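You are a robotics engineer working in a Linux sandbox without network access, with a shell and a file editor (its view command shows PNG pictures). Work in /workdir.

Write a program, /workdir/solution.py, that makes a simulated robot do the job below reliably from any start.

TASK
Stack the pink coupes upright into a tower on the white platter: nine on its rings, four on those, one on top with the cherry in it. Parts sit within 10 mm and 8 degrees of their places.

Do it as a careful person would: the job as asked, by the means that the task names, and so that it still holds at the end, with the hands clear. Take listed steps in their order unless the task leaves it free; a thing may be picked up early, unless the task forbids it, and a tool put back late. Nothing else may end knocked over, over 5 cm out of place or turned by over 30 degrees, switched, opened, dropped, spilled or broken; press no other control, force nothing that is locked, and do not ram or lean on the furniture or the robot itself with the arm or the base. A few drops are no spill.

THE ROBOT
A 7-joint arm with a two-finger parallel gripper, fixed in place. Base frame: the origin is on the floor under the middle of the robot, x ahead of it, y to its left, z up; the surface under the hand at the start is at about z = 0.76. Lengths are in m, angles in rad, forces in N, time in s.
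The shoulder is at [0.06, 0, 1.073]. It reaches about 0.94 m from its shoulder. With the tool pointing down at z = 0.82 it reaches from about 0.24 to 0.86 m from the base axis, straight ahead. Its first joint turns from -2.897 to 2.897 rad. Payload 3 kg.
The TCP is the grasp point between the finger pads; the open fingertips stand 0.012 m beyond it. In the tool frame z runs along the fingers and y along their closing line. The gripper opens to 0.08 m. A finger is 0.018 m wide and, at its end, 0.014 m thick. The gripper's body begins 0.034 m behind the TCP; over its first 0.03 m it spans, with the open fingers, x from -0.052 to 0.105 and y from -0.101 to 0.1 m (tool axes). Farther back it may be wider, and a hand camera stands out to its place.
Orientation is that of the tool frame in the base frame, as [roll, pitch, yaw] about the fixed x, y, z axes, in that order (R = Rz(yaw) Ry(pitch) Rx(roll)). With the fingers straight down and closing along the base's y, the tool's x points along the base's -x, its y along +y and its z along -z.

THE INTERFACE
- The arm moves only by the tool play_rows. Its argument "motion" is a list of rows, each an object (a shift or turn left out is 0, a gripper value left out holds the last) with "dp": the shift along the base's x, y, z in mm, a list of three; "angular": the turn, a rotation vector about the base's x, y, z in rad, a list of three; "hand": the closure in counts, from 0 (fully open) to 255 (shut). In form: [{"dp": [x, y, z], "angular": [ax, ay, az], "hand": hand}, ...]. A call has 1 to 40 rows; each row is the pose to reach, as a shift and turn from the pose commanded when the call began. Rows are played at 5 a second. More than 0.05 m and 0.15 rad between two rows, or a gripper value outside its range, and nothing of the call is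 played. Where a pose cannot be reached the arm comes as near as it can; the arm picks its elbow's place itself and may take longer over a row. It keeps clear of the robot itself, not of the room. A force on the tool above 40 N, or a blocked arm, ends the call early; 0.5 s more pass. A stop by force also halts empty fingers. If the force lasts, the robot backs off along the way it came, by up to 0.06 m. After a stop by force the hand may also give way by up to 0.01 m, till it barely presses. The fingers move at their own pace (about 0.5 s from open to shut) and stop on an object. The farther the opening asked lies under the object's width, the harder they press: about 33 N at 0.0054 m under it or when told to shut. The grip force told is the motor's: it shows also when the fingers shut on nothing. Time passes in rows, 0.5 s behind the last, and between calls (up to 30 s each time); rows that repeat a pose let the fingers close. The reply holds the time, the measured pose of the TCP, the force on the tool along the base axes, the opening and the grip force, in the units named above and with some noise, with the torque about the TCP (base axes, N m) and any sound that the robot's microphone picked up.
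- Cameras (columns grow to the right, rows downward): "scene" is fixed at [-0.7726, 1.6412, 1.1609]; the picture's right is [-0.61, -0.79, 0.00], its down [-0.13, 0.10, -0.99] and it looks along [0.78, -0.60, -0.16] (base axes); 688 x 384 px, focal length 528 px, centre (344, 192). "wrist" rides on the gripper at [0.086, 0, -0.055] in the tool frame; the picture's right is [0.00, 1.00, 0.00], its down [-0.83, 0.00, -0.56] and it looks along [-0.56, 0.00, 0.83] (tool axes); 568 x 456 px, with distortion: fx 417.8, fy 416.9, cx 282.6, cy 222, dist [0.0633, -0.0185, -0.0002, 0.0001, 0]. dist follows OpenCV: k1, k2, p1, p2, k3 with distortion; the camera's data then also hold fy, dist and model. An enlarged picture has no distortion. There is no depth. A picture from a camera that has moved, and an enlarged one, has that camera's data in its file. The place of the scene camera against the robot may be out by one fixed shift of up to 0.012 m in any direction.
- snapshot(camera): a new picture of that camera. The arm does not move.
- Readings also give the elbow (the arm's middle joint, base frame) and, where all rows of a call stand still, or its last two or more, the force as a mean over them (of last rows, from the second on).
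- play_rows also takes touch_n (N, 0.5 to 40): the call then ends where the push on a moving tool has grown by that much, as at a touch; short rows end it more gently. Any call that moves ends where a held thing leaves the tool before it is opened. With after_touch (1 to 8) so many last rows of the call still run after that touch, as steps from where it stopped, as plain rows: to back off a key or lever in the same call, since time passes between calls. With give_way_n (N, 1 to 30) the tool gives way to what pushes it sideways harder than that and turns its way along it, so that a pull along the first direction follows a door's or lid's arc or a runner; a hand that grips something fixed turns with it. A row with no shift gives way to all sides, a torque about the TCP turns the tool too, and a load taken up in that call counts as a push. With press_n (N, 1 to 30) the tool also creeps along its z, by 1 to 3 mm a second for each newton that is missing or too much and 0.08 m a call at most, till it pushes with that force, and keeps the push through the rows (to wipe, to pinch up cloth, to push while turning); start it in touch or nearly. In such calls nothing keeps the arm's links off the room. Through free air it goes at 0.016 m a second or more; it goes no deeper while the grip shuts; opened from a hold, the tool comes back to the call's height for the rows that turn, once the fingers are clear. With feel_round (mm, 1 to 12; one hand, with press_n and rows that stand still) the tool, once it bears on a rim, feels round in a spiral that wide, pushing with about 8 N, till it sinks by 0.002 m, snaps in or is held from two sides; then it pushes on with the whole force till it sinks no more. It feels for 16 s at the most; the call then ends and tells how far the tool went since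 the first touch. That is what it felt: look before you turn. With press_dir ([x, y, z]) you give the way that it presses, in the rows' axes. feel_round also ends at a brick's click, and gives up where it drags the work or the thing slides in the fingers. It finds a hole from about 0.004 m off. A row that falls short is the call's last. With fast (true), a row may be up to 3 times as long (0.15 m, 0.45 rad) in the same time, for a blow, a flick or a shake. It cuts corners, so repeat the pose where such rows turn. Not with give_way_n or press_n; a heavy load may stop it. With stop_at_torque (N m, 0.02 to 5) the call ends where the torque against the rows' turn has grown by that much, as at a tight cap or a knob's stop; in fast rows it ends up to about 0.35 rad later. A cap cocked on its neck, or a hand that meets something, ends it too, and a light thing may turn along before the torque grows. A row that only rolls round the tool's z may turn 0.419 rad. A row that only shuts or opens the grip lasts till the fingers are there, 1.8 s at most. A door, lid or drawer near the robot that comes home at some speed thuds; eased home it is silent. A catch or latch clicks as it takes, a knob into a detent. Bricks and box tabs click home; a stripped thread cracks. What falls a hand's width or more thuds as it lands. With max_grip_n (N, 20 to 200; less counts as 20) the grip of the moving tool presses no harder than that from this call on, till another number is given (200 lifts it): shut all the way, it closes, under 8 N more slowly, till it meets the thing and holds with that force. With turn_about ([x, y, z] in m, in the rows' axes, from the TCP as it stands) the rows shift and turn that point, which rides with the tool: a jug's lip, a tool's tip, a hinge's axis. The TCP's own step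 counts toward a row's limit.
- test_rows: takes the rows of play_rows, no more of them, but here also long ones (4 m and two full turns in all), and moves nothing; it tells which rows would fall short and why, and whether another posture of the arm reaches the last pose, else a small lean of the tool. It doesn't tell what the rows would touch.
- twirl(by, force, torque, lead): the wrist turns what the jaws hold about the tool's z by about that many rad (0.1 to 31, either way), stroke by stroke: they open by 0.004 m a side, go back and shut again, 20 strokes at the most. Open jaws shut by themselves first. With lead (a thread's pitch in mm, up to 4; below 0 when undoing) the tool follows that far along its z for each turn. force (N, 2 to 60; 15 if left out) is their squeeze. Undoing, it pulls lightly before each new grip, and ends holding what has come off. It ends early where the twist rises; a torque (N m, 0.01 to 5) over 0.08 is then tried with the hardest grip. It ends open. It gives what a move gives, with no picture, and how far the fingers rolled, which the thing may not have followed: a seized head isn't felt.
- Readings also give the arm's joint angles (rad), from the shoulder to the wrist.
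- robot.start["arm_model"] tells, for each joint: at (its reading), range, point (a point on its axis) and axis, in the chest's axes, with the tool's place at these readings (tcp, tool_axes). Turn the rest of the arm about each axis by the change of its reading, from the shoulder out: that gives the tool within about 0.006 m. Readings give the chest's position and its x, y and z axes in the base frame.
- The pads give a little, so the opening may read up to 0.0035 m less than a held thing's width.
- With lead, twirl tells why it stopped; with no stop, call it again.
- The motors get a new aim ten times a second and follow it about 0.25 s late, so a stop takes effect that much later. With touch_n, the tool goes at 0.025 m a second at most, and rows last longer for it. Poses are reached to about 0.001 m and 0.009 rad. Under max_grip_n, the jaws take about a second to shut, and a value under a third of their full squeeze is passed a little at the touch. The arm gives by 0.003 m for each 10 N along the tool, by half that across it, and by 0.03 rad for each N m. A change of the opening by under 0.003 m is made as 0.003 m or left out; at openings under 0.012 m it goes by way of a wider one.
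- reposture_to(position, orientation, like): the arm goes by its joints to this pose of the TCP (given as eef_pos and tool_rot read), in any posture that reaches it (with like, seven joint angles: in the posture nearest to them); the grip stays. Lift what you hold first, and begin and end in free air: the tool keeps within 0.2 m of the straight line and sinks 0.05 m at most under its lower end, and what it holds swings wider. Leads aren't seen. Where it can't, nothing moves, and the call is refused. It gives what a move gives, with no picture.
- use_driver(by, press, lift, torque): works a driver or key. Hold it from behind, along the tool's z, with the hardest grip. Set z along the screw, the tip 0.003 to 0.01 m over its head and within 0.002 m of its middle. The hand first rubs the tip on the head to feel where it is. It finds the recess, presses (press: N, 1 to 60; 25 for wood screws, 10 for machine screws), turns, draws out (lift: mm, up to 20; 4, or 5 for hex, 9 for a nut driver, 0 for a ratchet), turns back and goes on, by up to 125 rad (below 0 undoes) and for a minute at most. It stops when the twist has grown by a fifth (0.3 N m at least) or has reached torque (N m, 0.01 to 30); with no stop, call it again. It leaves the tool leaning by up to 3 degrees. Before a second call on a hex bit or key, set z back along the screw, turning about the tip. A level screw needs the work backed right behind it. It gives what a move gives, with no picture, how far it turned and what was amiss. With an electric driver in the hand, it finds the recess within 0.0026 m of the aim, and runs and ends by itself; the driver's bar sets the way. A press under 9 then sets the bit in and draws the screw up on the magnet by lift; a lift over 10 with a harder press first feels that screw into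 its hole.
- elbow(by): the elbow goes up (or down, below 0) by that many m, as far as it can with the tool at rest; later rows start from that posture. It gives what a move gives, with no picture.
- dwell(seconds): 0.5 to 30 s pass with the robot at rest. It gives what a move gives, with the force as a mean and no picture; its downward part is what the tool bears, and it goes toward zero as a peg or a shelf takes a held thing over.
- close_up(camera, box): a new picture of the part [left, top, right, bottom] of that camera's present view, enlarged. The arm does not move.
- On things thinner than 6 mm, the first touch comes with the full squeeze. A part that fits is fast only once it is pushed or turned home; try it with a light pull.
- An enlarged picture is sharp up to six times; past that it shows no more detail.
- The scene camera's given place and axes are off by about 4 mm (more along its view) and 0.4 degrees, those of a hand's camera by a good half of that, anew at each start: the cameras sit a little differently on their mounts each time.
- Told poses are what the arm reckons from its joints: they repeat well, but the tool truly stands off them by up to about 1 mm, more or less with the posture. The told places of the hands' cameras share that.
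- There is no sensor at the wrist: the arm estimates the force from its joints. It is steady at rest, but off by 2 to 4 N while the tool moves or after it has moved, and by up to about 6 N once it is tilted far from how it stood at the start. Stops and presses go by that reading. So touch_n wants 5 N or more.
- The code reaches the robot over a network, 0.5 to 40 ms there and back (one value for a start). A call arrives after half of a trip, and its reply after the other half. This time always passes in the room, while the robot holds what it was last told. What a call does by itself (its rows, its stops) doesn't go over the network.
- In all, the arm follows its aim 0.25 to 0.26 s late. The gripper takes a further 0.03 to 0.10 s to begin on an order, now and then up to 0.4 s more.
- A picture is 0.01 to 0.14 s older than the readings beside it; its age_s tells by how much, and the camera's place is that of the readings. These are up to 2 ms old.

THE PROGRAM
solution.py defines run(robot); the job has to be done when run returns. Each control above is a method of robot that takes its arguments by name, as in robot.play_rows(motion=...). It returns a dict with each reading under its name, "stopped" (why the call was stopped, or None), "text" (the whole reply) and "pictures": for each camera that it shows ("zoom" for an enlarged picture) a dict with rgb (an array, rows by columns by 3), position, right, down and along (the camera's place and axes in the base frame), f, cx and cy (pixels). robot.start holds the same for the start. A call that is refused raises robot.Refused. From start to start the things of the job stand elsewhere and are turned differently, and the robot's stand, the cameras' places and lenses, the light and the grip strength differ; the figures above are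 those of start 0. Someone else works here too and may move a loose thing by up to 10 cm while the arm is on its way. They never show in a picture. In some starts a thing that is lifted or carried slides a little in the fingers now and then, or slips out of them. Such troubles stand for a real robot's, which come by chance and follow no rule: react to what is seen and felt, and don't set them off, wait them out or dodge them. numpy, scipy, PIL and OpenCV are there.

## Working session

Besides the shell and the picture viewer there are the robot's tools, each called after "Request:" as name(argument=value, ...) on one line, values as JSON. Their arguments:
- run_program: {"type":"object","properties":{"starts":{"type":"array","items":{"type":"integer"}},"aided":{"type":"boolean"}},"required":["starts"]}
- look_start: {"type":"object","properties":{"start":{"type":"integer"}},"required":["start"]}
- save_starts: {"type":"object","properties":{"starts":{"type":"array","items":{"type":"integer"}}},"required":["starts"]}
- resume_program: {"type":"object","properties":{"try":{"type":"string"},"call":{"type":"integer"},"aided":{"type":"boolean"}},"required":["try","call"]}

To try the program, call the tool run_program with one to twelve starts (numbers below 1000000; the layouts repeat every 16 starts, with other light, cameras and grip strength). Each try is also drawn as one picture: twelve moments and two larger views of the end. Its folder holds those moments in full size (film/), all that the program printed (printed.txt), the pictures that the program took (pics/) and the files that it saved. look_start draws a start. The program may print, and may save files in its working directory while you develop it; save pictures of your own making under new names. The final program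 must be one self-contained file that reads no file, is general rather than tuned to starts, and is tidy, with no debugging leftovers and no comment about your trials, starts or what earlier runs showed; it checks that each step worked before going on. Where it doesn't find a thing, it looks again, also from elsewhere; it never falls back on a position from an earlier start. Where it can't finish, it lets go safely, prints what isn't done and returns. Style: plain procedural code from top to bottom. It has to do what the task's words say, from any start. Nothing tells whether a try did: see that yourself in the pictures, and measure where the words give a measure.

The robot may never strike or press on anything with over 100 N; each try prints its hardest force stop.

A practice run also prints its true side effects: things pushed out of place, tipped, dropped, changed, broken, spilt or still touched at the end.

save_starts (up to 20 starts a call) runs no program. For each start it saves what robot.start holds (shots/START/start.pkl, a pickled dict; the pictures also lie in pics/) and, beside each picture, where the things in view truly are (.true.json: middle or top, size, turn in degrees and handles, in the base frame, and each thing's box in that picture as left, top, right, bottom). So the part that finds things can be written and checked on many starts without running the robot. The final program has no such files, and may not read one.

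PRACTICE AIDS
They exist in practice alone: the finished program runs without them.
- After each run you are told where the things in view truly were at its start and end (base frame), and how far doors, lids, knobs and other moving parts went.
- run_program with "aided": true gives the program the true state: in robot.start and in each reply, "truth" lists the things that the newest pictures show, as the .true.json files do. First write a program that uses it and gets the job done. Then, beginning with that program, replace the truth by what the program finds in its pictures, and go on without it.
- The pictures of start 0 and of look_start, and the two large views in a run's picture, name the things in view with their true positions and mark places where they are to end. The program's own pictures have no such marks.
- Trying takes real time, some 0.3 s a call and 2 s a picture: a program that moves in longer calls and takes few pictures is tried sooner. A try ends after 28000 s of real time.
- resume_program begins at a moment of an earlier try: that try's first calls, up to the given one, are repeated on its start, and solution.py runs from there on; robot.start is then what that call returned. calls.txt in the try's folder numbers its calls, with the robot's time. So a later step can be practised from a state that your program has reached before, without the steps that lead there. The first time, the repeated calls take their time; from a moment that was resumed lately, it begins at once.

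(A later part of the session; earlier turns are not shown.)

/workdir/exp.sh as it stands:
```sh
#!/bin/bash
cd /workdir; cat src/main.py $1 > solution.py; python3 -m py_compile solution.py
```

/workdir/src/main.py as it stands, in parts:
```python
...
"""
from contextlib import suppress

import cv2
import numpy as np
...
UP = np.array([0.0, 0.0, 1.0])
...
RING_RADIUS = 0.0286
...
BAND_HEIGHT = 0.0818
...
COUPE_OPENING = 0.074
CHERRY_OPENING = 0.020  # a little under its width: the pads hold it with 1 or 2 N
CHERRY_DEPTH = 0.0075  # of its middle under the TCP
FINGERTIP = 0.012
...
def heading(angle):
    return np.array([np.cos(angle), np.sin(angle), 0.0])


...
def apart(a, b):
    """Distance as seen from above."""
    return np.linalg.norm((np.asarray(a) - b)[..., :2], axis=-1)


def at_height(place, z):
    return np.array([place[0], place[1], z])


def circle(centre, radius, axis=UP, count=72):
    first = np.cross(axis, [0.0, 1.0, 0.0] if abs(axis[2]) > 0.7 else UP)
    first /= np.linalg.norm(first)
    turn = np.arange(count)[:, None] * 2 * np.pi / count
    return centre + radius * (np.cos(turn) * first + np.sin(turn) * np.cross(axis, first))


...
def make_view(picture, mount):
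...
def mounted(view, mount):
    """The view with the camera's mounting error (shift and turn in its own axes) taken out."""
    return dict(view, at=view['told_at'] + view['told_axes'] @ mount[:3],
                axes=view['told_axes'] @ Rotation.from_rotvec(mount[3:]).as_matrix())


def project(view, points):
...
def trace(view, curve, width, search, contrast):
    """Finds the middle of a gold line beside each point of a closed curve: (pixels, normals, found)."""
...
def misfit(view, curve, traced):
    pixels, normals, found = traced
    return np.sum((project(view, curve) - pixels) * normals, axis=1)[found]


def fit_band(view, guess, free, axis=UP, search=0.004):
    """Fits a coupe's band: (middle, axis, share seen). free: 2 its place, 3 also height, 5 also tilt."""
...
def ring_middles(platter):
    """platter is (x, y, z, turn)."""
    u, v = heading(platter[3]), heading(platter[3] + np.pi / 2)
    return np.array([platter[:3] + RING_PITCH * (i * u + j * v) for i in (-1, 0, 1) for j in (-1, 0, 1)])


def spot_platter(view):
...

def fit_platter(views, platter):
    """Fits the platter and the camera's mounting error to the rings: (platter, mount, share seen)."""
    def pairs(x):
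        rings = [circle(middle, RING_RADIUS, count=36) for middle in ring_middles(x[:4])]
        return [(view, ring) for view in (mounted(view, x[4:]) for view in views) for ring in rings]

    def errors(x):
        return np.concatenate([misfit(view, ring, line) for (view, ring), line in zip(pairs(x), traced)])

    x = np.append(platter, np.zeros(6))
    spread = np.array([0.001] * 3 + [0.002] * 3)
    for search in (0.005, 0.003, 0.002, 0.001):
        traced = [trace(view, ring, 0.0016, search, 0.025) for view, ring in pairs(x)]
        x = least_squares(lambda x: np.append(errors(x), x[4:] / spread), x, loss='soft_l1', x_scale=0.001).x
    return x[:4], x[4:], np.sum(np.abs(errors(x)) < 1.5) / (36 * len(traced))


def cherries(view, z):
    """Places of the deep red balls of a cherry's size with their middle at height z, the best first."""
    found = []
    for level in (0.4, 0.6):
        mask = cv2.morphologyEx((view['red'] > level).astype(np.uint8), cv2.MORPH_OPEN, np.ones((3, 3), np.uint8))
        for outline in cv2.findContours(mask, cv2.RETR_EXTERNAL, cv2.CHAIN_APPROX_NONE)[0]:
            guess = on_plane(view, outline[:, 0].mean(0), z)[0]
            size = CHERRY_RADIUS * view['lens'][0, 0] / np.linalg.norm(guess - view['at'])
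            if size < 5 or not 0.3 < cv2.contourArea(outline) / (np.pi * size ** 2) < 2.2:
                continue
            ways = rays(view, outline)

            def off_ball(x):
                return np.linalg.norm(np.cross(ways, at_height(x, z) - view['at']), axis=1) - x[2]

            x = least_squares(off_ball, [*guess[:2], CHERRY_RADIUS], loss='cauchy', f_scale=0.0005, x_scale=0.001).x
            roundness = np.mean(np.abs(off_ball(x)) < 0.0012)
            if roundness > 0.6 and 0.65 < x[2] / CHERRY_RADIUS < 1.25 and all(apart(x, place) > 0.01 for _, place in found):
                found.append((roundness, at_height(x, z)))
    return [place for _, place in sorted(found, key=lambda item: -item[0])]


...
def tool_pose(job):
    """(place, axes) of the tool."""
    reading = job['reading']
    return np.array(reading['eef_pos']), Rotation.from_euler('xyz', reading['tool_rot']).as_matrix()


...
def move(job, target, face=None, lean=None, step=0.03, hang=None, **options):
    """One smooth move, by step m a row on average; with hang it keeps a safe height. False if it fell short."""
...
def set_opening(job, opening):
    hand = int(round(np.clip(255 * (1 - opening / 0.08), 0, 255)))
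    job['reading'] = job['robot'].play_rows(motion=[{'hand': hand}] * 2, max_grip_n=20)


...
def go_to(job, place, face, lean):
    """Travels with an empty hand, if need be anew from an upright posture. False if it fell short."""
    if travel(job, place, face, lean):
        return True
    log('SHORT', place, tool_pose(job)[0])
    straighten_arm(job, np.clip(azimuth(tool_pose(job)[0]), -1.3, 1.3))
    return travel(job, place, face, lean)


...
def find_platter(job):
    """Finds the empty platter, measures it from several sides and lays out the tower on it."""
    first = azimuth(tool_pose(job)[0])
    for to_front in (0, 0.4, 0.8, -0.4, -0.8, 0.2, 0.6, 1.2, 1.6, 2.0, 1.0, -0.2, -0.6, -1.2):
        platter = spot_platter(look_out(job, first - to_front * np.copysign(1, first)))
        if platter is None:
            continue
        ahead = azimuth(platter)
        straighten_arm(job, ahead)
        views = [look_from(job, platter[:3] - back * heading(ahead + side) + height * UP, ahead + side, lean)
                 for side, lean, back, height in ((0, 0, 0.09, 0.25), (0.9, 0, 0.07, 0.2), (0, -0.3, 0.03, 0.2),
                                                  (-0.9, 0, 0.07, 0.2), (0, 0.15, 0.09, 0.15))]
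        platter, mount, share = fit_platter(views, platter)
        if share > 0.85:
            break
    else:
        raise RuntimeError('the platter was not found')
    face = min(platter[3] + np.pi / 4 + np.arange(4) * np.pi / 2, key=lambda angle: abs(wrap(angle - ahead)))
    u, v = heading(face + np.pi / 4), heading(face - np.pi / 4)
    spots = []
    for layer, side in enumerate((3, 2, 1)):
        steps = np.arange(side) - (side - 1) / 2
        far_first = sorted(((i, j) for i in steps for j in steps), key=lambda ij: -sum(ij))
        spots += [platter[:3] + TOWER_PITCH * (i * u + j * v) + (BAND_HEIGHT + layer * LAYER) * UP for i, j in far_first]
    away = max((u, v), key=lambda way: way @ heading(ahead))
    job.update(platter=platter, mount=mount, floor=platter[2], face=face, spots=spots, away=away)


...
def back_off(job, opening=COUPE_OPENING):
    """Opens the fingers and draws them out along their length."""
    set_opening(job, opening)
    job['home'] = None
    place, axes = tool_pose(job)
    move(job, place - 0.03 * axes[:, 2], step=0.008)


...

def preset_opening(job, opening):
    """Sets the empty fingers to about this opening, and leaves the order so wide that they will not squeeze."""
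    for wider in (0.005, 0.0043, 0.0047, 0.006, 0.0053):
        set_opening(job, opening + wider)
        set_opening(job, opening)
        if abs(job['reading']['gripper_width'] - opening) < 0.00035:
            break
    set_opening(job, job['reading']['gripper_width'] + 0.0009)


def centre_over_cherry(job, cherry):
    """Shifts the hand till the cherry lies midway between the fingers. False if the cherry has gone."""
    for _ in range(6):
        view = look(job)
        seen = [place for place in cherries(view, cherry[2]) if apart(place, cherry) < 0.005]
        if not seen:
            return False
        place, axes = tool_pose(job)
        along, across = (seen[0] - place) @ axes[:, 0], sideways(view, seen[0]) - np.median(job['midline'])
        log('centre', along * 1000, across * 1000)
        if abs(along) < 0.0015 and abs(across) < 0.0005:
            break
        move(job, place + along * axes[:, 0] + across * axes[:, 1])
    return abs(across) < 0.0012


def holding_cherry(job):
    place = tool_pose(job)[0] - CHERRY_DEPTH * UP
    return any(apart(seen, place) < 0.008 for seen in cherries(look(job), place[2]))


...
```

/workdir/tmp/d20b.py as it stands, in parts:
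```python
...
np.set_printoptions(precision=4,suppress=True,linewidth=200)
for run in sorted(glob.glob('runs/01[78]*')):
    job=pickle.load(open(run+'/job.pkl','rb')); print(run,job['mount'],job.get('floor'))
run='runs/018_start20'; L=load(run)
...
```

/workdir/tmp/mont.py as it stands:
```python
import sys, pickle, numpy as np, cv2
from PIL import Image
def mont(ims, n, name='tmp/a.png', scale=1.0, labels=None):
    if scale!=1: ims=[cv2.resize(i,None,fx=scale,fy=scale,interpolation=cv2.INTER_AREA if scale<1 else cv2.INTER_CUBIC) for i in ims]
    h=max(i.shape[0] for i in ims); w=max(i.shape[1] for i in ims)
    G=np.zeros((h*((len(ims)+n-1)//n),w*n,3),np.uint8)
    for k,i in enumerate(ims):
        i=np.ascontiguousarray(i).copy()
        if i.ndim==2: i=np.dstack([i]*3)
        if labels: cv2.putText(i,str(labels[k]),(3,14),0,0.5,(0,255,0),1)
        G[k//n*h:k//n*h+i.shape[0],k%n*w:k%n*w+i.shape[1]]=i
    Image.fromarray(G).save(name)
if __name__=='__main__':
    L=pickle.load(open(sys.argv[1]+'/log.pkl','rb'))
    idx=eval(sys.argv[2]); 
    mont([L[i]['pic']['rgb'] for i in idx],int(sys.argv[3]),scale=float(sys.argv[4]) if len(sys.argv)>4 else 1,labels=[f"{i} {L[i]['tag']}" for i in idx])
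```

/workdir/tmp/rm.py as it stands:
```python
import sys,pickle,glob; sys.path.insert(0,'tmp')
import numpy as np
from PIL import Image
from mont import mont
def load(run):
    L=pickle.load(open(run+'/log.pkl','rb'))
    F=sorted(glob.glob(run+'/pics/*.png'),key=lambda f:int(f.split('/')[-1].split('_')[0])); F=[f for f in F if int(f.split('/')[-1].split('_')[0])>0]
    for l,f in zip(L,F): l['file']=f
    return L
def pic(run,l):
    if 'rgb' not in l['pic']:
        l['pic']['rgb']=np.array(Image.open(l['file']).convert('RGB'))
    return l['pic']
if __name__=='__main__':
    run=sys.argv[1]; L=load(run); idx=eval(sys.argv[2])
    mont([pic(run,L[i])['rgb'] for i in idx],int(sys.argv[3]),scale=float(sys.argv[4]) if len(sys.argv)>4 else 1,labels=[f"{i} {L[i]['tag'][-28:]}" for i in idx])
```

```bash
cd /workdir && cat > tmp/cal2.py <<'E'
import sys,time; sys.path.insert(0,'tmp'); sys.path.insert(0,'src')
from rm import *
import main as M
from main import *
from multiprocessing import Pool
np.set_printoptions(precision=1,suppress=True,linewidth=200)
def fitA(views,platter): return fit_platter(views,platter)
def mkB(sv,sr,pw):
  def fit(views, platter):
    def pairs(x):
        rings = np.array([circle(middle, RING_RADIUS, count=36) for middle in ring_middles(x[:4])])
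        errors = x[4:10] + x[10:].reshape(-1, 6)
        return [(view, ring) for view in map(mounted, views, errors) for ring in rings]
    def errors(x):
        return np.concatenate([misfit(view, ring, line) for (view, ring), line in zip(pairs(x), traced)])
    spread = np.repeat([0.0023, 0.004] + [sv, sr] * len(views), 3)
    x = np.append(platter, 0 * spread)
    for search in (0.005, 0.003, 0.001):
        traced = [trace(view, ring, 0.0016, search, 0.025) for view, ring in pairs(x)]
        x = least_squares(lambda x: np.append(np.arcsinh(errors(x))/pw, x[4:] / spread), x, x_scale=0.001,max_nfev=8).x
    return x[:4], x[4:10], np.sum(np.abs(errors(x)) < 1.5) / (36 * len(traced))
  return fit
def mkC(pw):
  def fit(views, platter):
    def pairs(x):
        rings = [circle(middle, RING_RADIUS, count=36) for middle in ring_middles(x[:4])]
        return [(view, ring) for view in (mounted(view, x[4:]) for view in views) for ring in rings]
    def errors(x):
        return np.concatenate([misfit(view, ring, line) for (view, ring), line in zip(pairs(x), traced)])
    spread = np.repeat([0.0023, 0.004], 3)
    x = np.append(platter, 0 * spread)
    for search in (0.005, 0.003, 0.002, 0.001):
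        traced = [trace(view, ring, 0.0016, search, 0.025) for view, ring in pairs(x)]
        x = least_squares(lambda x: np.append(np.arcsinh(errors(x))/pw, x[4:] / spread), x, x_scale=0.001).x
    return x[:4], x[4:10], np.sum(np.abs(errors(x)) < 1.5) / (36 * len(traced))
  return fit
FITS={'A':fitA,'B':mkB(.0005,.001,1.),'B2':mkB(.0005,.002,1.),'C6':mkC(6.),'C12':mkC(12.)}
def one(run):
    L=load(run); idx=[i for i,l in enumerate(L) if l['tag'].startswith('look_from<find_platter')][:5]
    if len(idx)<5: return None
    V=[make_view(pic(run,L[i]),np.zeros(6)) for i in idx]
    p0=spot_platter(make_view(pic(run,L[idx[0]-1]),np.zeros(6)))
    T=[t for t in L[idx[0]]['truth'] if 'platter' in t['name']][0]
    out={}
    for k,f in FITS.items():
        t=time.time(); p,m,s=f(V,p0); t=time.time()-t
        E=[]
        for l in [l for l in L[:120] if l['tag'].startswith('look_from<take_coupe')][:14]:
            v=make_view(pic(run,l),m); tcp=np.array(l['r']['eef_pos'])
            C=np.array([c['centre'] for c in l['truth'] if 'coupe' in c['name']]); c=C[np.argmin(apart(C,tcp))]
            g=at_height(c,c[2]-.042+BAND_HEIGHT); fd,_,sh=fit_band(v,g,3)
            if sh>.5: E.append((fd-g)*1000)
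        out[k]=np.r_[(p[:2]-T['centre'][:2])*1000,(p[2]-.765)*1000,(np.degrees(p[3])-T['yaw']+45)%90-45,np.sqrt(np.mean(np.square(E),0)),m*1000,s*100,t]
    return run,out
if __name__=='__main__':
    R=[r for r in Pool(8).map(one,sorted(glob.glob('runs/01[78]*'))) if r]
    for k in FITS:
        A=np.array([o[k] for _,o in R]); print(k,'rms',np.round(np.sqrt((A**2).mean(0)),2).tolist()); print('   max',np.abs(A).max(0),'minshare',A[:,-2].min())
    for r,o in R:
        if r.endswith('start20'):
            for k in o: print(k,o[k])
E
nproc; OMP_NUM_THREADS=1 timeout 560 python3 tmp/cal2.py
```

```text
2
A rms [0.84, 0.86, 0.49, 0.8, 1.39, 1.12, 0.57, 3.07, 1.42, 2.3, 3.44, 7.99, 8.81, 99.85, 2.71]
   max [  1.7   1.7   1.    2.8   3.9   1.7   1.    9.3   3.8   4.8   7.4  26.8  31.3 100.    3.8] minshare 97.8395061728395
B rms [0.8, 0.77, 0.62, 0.32, 0.87, 0.98, 0.65, 1.63, 1.33, 2.0, 3.5, 2.37, 2.16, 100.0, 5.15]
   max [  1.7   1.3   1.2   0.7   1.6   1.8   1.3   2.3   3.6   4.3   6.7   4.5   4.3 100.    6.3] minshare 99.93827160493827
B2 rms [0.78, 0.72, 0.65, 0.32, 0.87, 0.97, 0.68, 1.56, 1.32, 1.95, 3.37, 2.31, 2.07, 100.0, 5.14]
   max [  1.7   1.3   1.2   0.7   1.5   1.8   1.5   2.3   3.5   4.2   6.5   4.4   4.  100.    5.7] minshare 99.93827160493827
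C6 rms [0.86, 0.89, 0.54, 0.36, 0.9, 0.99, 0.64, 1.54, 1.15, 2.05, 1.85, 1.66, 0.75, 99.18, 2.43]
   max [  1.7   2.    1.1   0.7   1.7   1.6   1.2   2.6   2.8   4.4   3.1   3.2   1.6 100.    2.7] minshare 86.91358024691358
C12 rms [0.89, 0.87, 0.92, 0.36, 1.03, 1.09, 1.01, 1.33, 1.06, 1.44, 1.01, 1.17, 0.25, 99.05, 2.31]
   max [  1.7   2.    1.6   0.6   1.9   2.    2.4   2.6   2.4   3.2   1.7   2.7   0.5 100.    2.8] minshare 85.92592592592592
A [ -1.3  -1.7   0.2   2.8   3.9   0.8   0.3  -9.3  -2.   -2.7  -7.4  26.8 -31.3  97.8   2.5]
B [ -0.7  -1.3   0.7   0.4   0.3   0.4   0.7  -2.1  -1.5  -3.1  -6.7   4.5   3.9 100.    4.9]
B2 [ -0.2  -1.    0.8   0.4   0.5   0.4   0.8  -1.7  -1.3  -3.1  -6.5   4.4   4.  100.    4.8]
C6 [-1.4 -2.  -0.1  0.6  0.3  1.   0.2 -2.  -1.  -2.5 -3.1  1.8 -0.2 86.9  2.7]
C12 [-1.4 -2.  -1.   0.6  0.6  1.9  1.  -1.3 -0.7 -1.4 -0.7 -0.3 -0.1 85.9  2.4]
```

```bash
cd /workdir && grep -n "cherry" runs/018_start27/log.txt | sed -E 's/ q\[[^]]*\]//' | cut -c1-150 | sed -n 1,62p
```

```text
347:333 travel<straighten_arm<add_cherry t554.1 p[0.218, 0.3457, 1.1624] F[1.4, -1.7, 0.4] w0.0742 g0.1  
348:334 straighten_arm<add_cherry t554.9 p[0.2179, 0.3458, 1.1625] F[1.7, -2.4, 0.6] w0.0742 g0.0  
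350:336 pic 95 look_out<find_cherry<add_cherry
353:339 pic 96 look_from<find_cherry<add_cherry
354:## cherry face 0.0 0.02
355:340 set_opening<preset_opening<take_cherry t566.3 p[0.3589, 0.3319, 0.865] F[2.9, -0.8, 1.0] w0.0267 g0.0  
356:341 set_opening<preset_opening<take_cherry t567.7 p[0.3589, 0.3319, 0.865] F[2.9, -0.8, 1.0] w0.0195 g0.0  
357:342 set_opening<preset_opening<take_cherry t569.1 p[0.3589, 0.3319, 0.8649] F[2.9, -0.8, 1.0] w0.0248 g0.0  
358:343 set_opening<preset_opening<take_cherry t570.2 p[0.3588, 0.3319, 0.8649] F[2.9, -0.8, 1.0] w0.0195 g0.1  
359:344 set_opening<preset_opening<take_cherry t571.4 p[0.3589, 0.3319, 0.865] F[2.9, -0.7, 1.0] w0.0248 g0.1  
360:345 set_opening<preset_opening<take_cherry t572.3 p[0.3589, 0.3319, 0.8649] F[2.9, -0.8, 0.9] w0.0195 g0.0  
361:346 set_opening<preset_opening<take_cherry t573.4 p[0.3588, 0.3319, 0.8649] F[2.9, -0.8, 1.0] w0.0257 g0.0  
362:347 set_opening<preset_opening<take_cherry t574.6 p[0.3588, 0.3319, 0.8649] F[2.9, -0.7, 1.0] w0.0215 g0.1  
363:348 set_opening<preset_opening<take_cherry t575.5 p[0.3588, 0.3319, 0.8649] F[2.8, -0.8, 1.0] w0.0257 g0.1  
364:349 set_opening<preset_opening<take_cherry t576.5 p[0.3589, 0.3319, 0.8649] F[2.8, -0.8, 1.0] w0.0215 g0.0  
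365:350 set_opening<preset_opening<take_cherry t577.4 p[0.3589, 0.3319, 0.865] F[2.8, -0.8, 1.1] w0.0215 g0.1  
366:351 take_cherry<add_cherry t579.2 p[0.3578, 0.3327, 0.8325] F[2.9, -0.9, 0.8] w0.0215 g0.1  
367:352 take_cherry<add_cherry t581.9 p[0.3584, 0.3316, 0.7993] F[2.2, -1.4, 1.6] w0.0215 g0.1  
368:353 pic 97 centre_over_cherry<take_cherry<add_cherry
370:354 centre_over_cherry<take_cherry<add_cherry t583.1 p[0.358, 0.332, 0.7994] F[3.1, -0.9, 1.0] w0.0215 g0.0  
371:355 pic 98 centre_over_cherry<take_cherry<add_cherry
373:356 take_cherry<add_cherry t586.7 p[0.3572, 0.3318, 0.783] F[0.8, -3.4, 2.9] w0.0215 g0.0  
374:357 take_cherry<add_cherry t588.9 p[0.3583, 0.3322, 0.7992] F[1.6, -1.9, 0.2] w0.0215 g0.1  
375:358 pic 99 holding_cherry<take_cherry<add_cherry
377:359 travel<straighten_arm<add_cherry t592.9 p[0.3582, 0.3324, 1.0103] F[2.4, -1.3, -1.2] w0.0215 g0.1  
378:360 travel<straighten_arm<add_cherry t595.6 p[0.2179, 0.3459, 1.1626] F[2.5, -1.4, 0.9] w0.0215 g0.1  
379:361 straighten_arm<add_cherry t596.4 p[0.218, 0.3459, 1.1625] F[2.5, -1.4, 0.9] w0.0215 g0.1  
381:363 pic 100 look_out<find_cherry<add_cherry
384:366 pic 101 look_from<find_cherry<add_cherry
385:## cherry face -15.0 0.0197
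386:367 set_opening<preset_opening<take_cherry t605.5 p[0.3594, 0.3329, 0.8651] F[1.7, -0.6, 0.9] w0.0248 g0.1  
387:368 set_opening<preset_opening<take_cherry t606.5 p[0.3594, 0.3329, 0.8651] F[1.7, -0.6, 0.9] w0.0195 g0.0  
388:369 set_opening<preset_opening<take_cherry t607.4 p[0.3594, 0.3329, 0.8651] F[1.6, -0.6, 0.8] w0.0195 g0.1  
389:370 take_cherry<add_cherry t609.2 p[0.3572, 0.3323, 0.8324] F[0.1, -0.3, 2.7] w0.0195 g0.0  
390:371 take_cherry<add_cherry t611.9 p[0.3581, 0.3327, 0.7996] F[3.0, -1.0, 1.0] w0.0195 g0.0  
391:372 pic 102 centre_over_cherry<take_cherry<add_cherry
393:373 centre_over_cherry<take_cherry<add_cherry t613.1 p[0.3572, 0.3326, 0.7999] F[3.0, 0.0, 0.2] w0.0195 g0.1  
394:374 pic 103 centre_over_cherry<take_cherry<add_cherry
396:375 take_cherry<add_cherry t615.9 p[0.3575, 0.3323, 0.7898] F[1.4, -2.1, 0.8] w0.0198 g1.2 STOP stopped in row 11: the force on the tool changed b
397:376 take_cherry<add_cherry t617.6 p[0.3568, 0.3331, 0.8009] F[0.9, -3.5, -1.7] w0.0201 g1.4  
398:377 pic 104 holding_cherry<take_cherry<add_cherry
400:378 travel<straighten_arm<add_cherry t621.4 p[0.3567, 0.3329, 1.0095] F[1.0, -3.0, -0.9] w0.0201 g1.5  
401:379 travel<straighten_arm<add_cherry t624.1 p[0.2183, 0.3456, 1.1636] F[3.0, -0.8, 0.1] w0.0201 g1.4  
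402:380 straighten_arm<add_cherry t625.0 p[0.2187, 0.3453, 1.1637] F[2.0, -1.3, 0.0] w0.0201 g1.3  
404:382 pic 105 look_out<find_cherry<add_cherry
406:384 pic 106 look_out<find_cherry<add_cherry
408:386 pic 107 look_out<find_cherry<add_cherry
410:388 pic 108 look_out<find_cherry<add_cherry
412:390 pic 109 look_out<find_cherry<add_cherry
414:392 pic 110 look_out<find_cherry<add_cherry
416:394 pic 111 look_out<find_cherry<add_cherry
418:396 pic 112 look_out<find_cherry<add_cherry
420:398 pic 113 look_out<find_cherry<add_cherry
422:400 pic 114 look_out<find_cherry<add_cherry
424:402 pic 115 look_out<find_cherry<add_cherry
426:404 pic 116 look_out<find_cherry<add_cherry
```

```bash
cd /workdir && for d in runs/01[78]*; do echo "$(basename $d) $(grep 'preset_opening' $d/log.txt | grep -o ' w0\.[0-9]*' | sed 's/ w0.0//' | tr '\n' ' ') | $(grep -E '^[0-9]+ take_cherry' $d/log.txt | tail -2 | sed -E 's/.*p\[[^,]*,[^,]*, ([0-9.]*)\] F\[[^,]*,[^,]*, ([-0-9.]*)\] (w[0-9.]*) (g[0-9.]*).*/z\1 F\2 \3 \4/' | tr '\n' ' ')"; done; python3 tmp/rm.py runs/018_start27 "[98,99,103,104]" 2 0.8
```

```text
017_start16 257 198 198  | z0.7835 F1.7 w0.0202 g2.3 z0.7995 F-1.5 w0.0202 g1.5 
017_start21 254 206 246 206 246 206 265 206 254 206 206  | z0.7833 F1.1 w0.0208 g0.2 z0.7998 F-1.8 w0.0208 g0.4 
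017_start24 26 2 2  | z0.7839 F3.6 w0.0204 g0.4 z0.7992 F0.5 w0.0204 g1.0 
017_start25 26 2 2  | z0.7839 F3.2 w0.0205 g1.0 z0.7983 F0.9 w0.0205 g1.3 
017_start26 252 201 201  | z0.7821 F3.3 w0.0204 g1.0 z0.7991 F-0.4 w0.0204 g0.9 
017_start27  | 
017_start28 257 206 247 206 247 206 257 206 257 206 206  | z0.7835 F2.6 w0.0206 g0.8 z0.7997 F-0.2 w0.0206 g0.3 
017_start31 255 207 244 196 244 196 255 207 255 207 207  | z0.7826 F2.2 w0.0207 g0.1 z0.7986 F-0.2 w0.0207 g0.0 
018_start13 253 204 245 204 245 204 264 214 253 204 204  | z0.7843 F2.7 w0.0206 g0.9 z0.8003 F-0.7 w0.0206 g0.5 
018_start14  | 
018_start17 25 199 199  | z0.7846 F2.1 w0.0203 g2.0 z0.7985 F-0.5 w0.0203 g1.1 
018_start19 258 199 199  | z0.7832 F1.6 w0.0202 g1.4 z0.7987 F-0.7 w0.0202 g1.6 
018_start2 247 198 198  | z0.7831 F2.2 w0.0202 g1.4 z0.7972 F-0.8 w0.0202 g2.0 
018_start20  | 
018_start27 267 195 248 195 248 195 257 215 257 215 215 248 195 195  | z0.7898 F0.8 w0.0198 g1.2 z0.8009 F-1.7 w0.0201 g1.4 
018_start6 263 205 245 205 245 205 263 205 256 205 205  | z0.7833 F0.6 w0.0205 g0.6 z0.8 F-1.5 w0.0205 g1.0 
```

View /workdir/tmp/a.png

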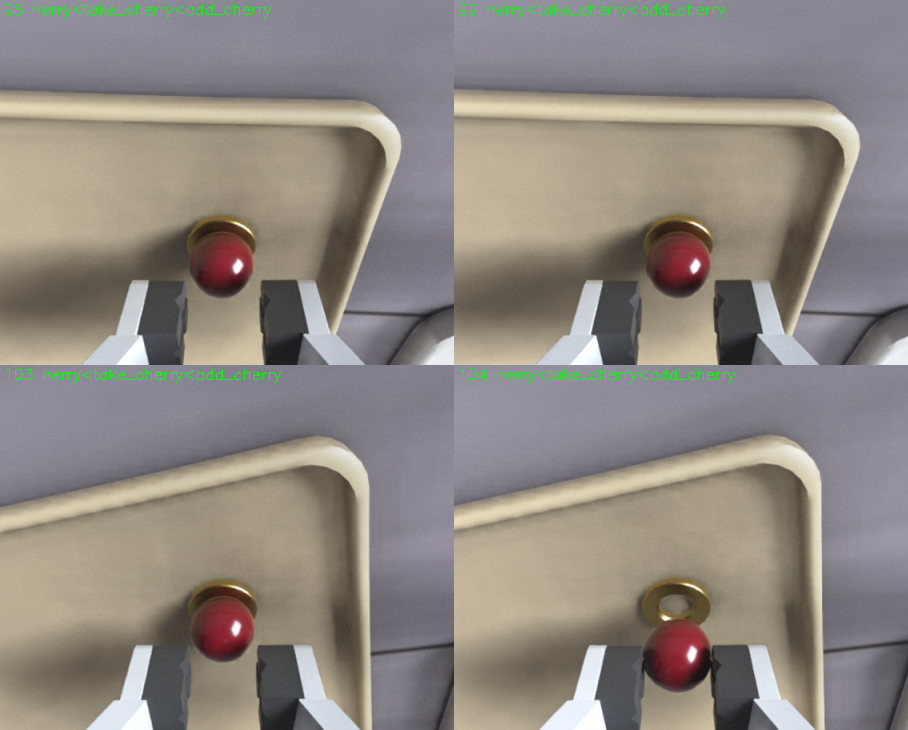

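```bash
cd /workdir && python3 - <<'E'
s=open('src/main.py').read()
old=s[s.index("def fit_platter"):s.index("def cherries")]
new='''def fit_platter(views, platter):
    """Fits the platter and the camera's mounting error to the rings: (platter, mount, share seen).

    Each view may be off by a little more, as the arm's reckoning differs with its posture.
    """
    def pairs(x):
        rings = [circle(middle, RING_RADIUS, count=36) for middle in ring_middles(x[:4])]
        return [(view, ring) for view in map(mounted, views, x[4:10] + x[10:].reshape(-1, 6)) for ring in rings]

    def errors(x):
        return np.concatenate([misfit(view, ring, line) for (view, ring), line in zip(pairs(x), traced)])

    spread = np.repeat([0.0023, 0.004] + [0.0005, 0.0015] * len(views), 3)
    x = np.append(platter, 0 * spread)
    for search in (0.005, 0.003, 0.001):
        traced = [trace(view, ring, 0.0016, search, 0.025) for view, ring in pairs(x)]
        x = least_squares(lambda x: np.append(np.arcsinh(errors(x)), x[4:] / spread), x, x_scale=0.001, max_nfev=8).x
    return x[:4], x[4:10], np.sum(np.abs(errors(x)) < 1.5) / (36 * len(traced))


'''
s=s.replace(old,new)
s=s.replace("if share > 0.85:\n            break","if share > 0.85 and np.linalg.norm(mount[:3]) < 0.012:\n            break")
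old=s[s.index("def preset_opening"):s.index("def centre_over_cherry")]
new='''def preset_opening(job, opening):
    """Sets the empty fingers to about this opening, and leaves the order so wide that they will not squeeze."""
    for wider, more in product((0.005, 0.0043, 0.006, 0.0036), (0, 0.0004, -0.0003)):
        set_opening(job, opening + wider)
        set_opening(job, opening + more)
        if abs(job['reading']['gripper_width'] - opening) < 0.00055:
            break
    set_opening(job, job['reading']['gripper_width'] + 0.0009)


'''
s=s.replace(old,new)
s=s.replace("from contextlib import suppress\n","from contextlib import suppress\nfrom itertools import product\n")
s=s.replace("CHERRY_OPENING = 0.020  #","CHERRY_OPENING = 0.0202  #")
s=s.replace('''    place = tool_pose(job)[0] - CHERRY_DEPTH * UP
    return any(apart(seen, place) < 0.008''','''    place = tool_pose(job)[0] - (CHERRY_DEPTH + FINGERTIP) / 2 * UP
    return any(apart(seen, place) < 0.009''')
s=s.replace('''        return True
    job['home'] = None
    return False
''','''        return True
    move(job, job['home'][0] + 0.004 * UP, step=0.003, touch_n=6)
    back_off(job, 0.026)
    return False
''')
open('src/main.py','w').write(s)
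E
sed -n '/^10[4-9] /p;/^11[4-9] /p;/^12[5-9] /p;/^13[6-9] /p;/^140 /p' runs/018_start6/log.txt | sed -E 's/ q\[[^]]*\]//' | cut -c1-210; echo; sed -n '/^13[89] /p;/^14[0-4] /p' runs/018_start14/log.txt | sed -E 's/ q\[[^]]*\]//' | cut -c1-250
```

```text
104 take_coupe<stack_coupe t162.7 p[0.0701, 0.4627, 0.8424] F[-0.3, 0.1, -0.7] w0.0742 g0.0  
105 pic 33 take_coupe<stack_coupe
106 set_opening<take_coupe<stack_coupe t164.3 p[0.07, 0.4626, 0.8423] F[-0.4, 0.7, -0.4] w0.0598 g17.9  
107 travel<place_coupe<stack_coupe t166.2 p[0.0696, 0.4625, 0.9062] F[0.9, -1.4, -1.2] w0.0295 g0.1 STOP stopped in row 6: the held thing left the tool; the commanded pose is now the measured one 
108 set_opening<stack_coupe t167.6 p[0.0696, 0.4626, 0.9063] F[0.8, -1.4, -1.1] w0.0742 g0.0  
109 travel<go_to<look_from t169.2 p[0.069, 0.4319, 0.9473] F[-0.4, 0.1, -2.3] w0.0742 g0.1  
114 pic 35 look_from<take_coupe<stack_coupe
115 take_coupe<stack_coupe t176.8 p[0.0673, 0.4647, 0.8408] F[1.4, 0.5, -0.2] w0.0742 g0.1  
116 pic 36 take_coupe<stack_coupe
117 set_opening<take_coupe<stack_coupe t178.6 p[0.0673, 0.4647, 0.8408] F[1.2, 0.6, -0.1] w0.0594 g18.0  
118 travel<place_coupe<stack_coupe t180.2 p[0.0666, 0.4638, 0.9151] F[-0.1, 1.3, -0.3] w0.0475 g0.1 STOP stopped in row 6: the held thing left the tool; the commanded pose is now the measured one 
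119 set_opening<stack_coupe t181.4 p[0.0666, 0.4639, 0.9152] F[0.0, 1.4, -0.2] w0.0745 g0.0  
125 pic 38 look_from<take_coupe<stack_coupe
126 take_coupe<stack_coupe t190.4 p[0.0697, 0.4664, 0.8427] F[-0.3, -1.4, 1.3] w0.0745 g0.2  
127 pic 39 take_coupe<stack_coupe
128 set_opening<take_coupe<stack_coupe t192.2 p[0.0697, 0.4664, 0.8426] F[-0.4, -1.6, 1.3] w0.0598 g17.9  
129 travel<place_coupe<stack_coupe t194.0 p[0.0695, 0.4671, 0.9018] F[2.1, -0.6, 0.0] w0.0299 g0.0 STOP stopped in row 5: the held thing left the tool; the commanded pose is now the measured one 
136 pic 41 look_from<take_coupe<stack_coupe
137 take_coupe<stack_coupe t204.5 p[0.0714, 0.4703, 0.842] F[-0.1, -0.2, -0.4] w0.0742 g0.0  
138 pic 42 take_coupe<stack_coupe
139 set_opening<take_coupe<stack_coupe t206.3 p[0.0715, 0.4703, 0.842] F[0.3, 0.4, 0.1] w0.0594 g17.6  
140 travel<place_coupe<stack_coupe t208.8 p[0.0717, 0.4698, 0.9493] F[0.3, -1.8, -2.3] w0.0594 g18.3  

138 pic 41 look_from<take_coupe<stack_coupe
139 take_coupe<stack_coupe t231.1 p[0.5975, 0.3149, 0.8427] F[-0.7, -1.2, 2.2] w0.0733 g0.0  
140 pic 42 take_coupe<stack_coupe
141 set_opening<take_coupe<stack_coupe t232.9 p[0.5977, 0.3147, 0.842] F[-0.6, -1.3, 1.9] w0.0601 g16.9  
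142 travel<place_coupe<stack_coupe t234.8 p[0.5975, 0.3155, 0.9373] F[-1.3, -0.3, -0.3] w0.041 g0.1 STOP stopped in row 8: the held thing left the tool; the commanded pose is now the measured one 
143 set_opening<stack_coupe t235.9 p[0.5974, 0.3154, 0.9374] F[-1.1, 0.0, -0.1] w0.0741 g0.0  
144 travel<go_to<look_from t237.2 p[0.5679, 0.3147, 0.9465] F[-0.2, 0.8, 1.2] w0.0741 g0.0  
```

```bash
cd /workdir && cat > tmp/d14.py <<'E'
import sys; sys.path.insert(0,'tmp'); sys.path.insert(0,'src')
from rm import *
run='runs/018_start14'; L=load(run)
seen=None
for i,l in enumerate(L):
    for t in l['truth'] or []:
        if 'coupe' in t['name'] and t['tilt']>20 and t['centre']!=seen: print(i,l['n'],t); seen=t['centre']
print(len(L),[(i,l['n'],l['tag'][:22]) for i,l in enumerate(L) if i>len(L)-19])
E
python3 tmp/d14.py; python3 tmp/rm.py runs/018_start14 "[43,-13,-10,-9]" 2 1; ls runs/018_start14 runs/018_start14/film; grep -n "truly\|coupe" runs/005_start*/printed.txt | head -3 | cut -c1-200
```

```text
43 145 {'name': 'pink coupe glass', 'centre': [0.574, 0.396, 0.792], 'size': [0.062, 0.062, 0.084], 'yaw': -178.0, 'tilt': 91, 'foot_top_z': [0.755, 0.828]}
108 [(90, 314, 'held_band<place_coupe<'), (91, 321, 'look_from<look_at_coup'), (92, 323, 'look_from<look_at_coup'), (93, 325, 'look_out<survey'), (94, 327, 'look_out<survey'), (95, 329, 'look_out<survey'), (96, 331, 'look_out<survey'), (97, 333, 'look_out<survey'), (98, 335, 'look_out<survey'), (99, 337, 'look_out<survey'), (100, 339, 'look_out<survey'), (101, 341, 'look_out<survey'), (102, 343, 'look_out<survey'), (103, 345, 'look_out<survey'), (104, 347, 'look_out<survey'), (105, 349, 'look_out<survey'), (106, 351, 'look_out<survey'), (107, 353, 'look_out<survey')]
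runs/018_start14:
calls.txt
film
film.png
job.pkl
log.pkl
log.txt
pics
printed.txt
solution.py

runs/018_start14/film:
00_0s.png
01_29s.png
02_57s.png
03_86s.png
04_111s.png
05_141s.png
06_182s.png
07_236s.png
08_292s.png
09_386s.png
10_479s.png
11_571s.png
```

View /workdir/tmp/a.png

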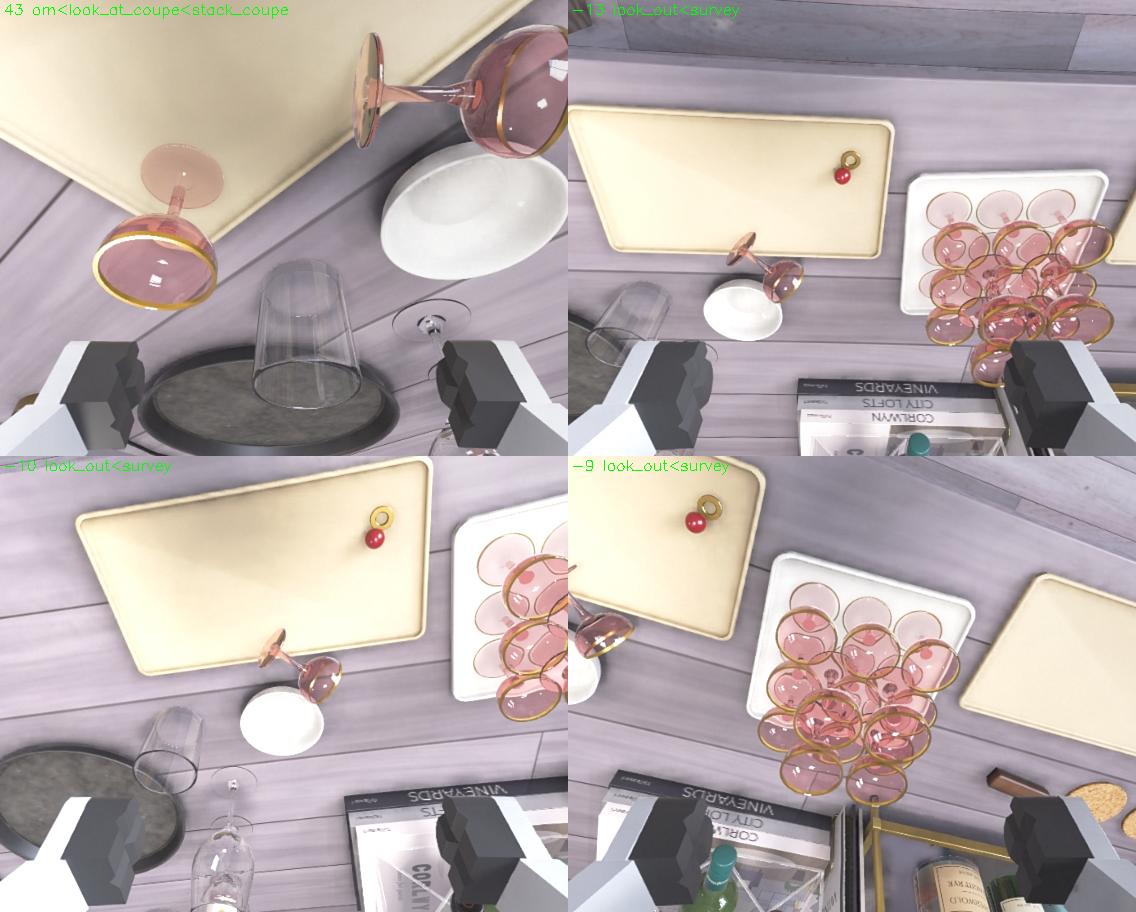

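```bash
cd /workdir
cat > tmp/ly1.py <<'E'
import sys; sys.path.insert(0,'tmp'); sys.path.insert(0,'src')
from rm import *
from main import *
from scipy.optimize import minimize
np.set_printoptions(precision=4,suppress=True,linewidth=200)
run='runs/018_start14'; L=load(run); job=pickle.load(open(run+'/job.pkl','rb'))
PARTS=(((0,.0255),(.003,.0255)),((0,.0035),(.052,.0035)),((.051,.008),(.056,.019),(.065,.027),(.075,.0305),(.084,.031)))
def sil(view,mid,axis):
    m=np.zeros(view['red'].shape,np.uint8)
    for part in PARTS:
        pts=np.vstack([circle(mid+(h-BAND_HEIGHT)*axis,r,axis,24) for h,r in part])
        cv2.fillConvexPoly(m,cv2.convexHull(project(view,pts).round().astype(np.int32)),1)
    return m
out=[]
axis=heading(np.radians(92)); mid=np.array([.574,.396,.792])+.04*axis
for i in (43,95,98):
    v=make_view(pic(run,L[i]),job['mount']); rgb=L[i]['pic']['rgb'].copy()
    c=cv2.findContours(sil(v,mid,axis),cv2.RETR_EXTERNAL,cv2.CHAIN_APPROX_NONE)[0]
    cv2.drawContours(rgb,c,-1,(0,255,0),1)
    r=np.repeat(np.clip(v['red']*250+60,0,255).astype(np.uint8)[...,None],3,2)
    out+=[rgb[:320],r[:320]]
mont(out,2)
E
python3 tmp/ly1.py; python3 - <<'E'
import pickle,glob
f=glob.glob('/workdir/shots/*/start.pkl')[0]; s=pickle.load(open(f,'rb'))
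m=s['arm_model']; print([(j['range']) for j in (m['joints'] if 'joints' in m else m)])
E
```

```text
Traceback (most recent call last):
  File "<stdin>", line 3, in <module>
TypeError: string indices must be integers, not 'str'
```

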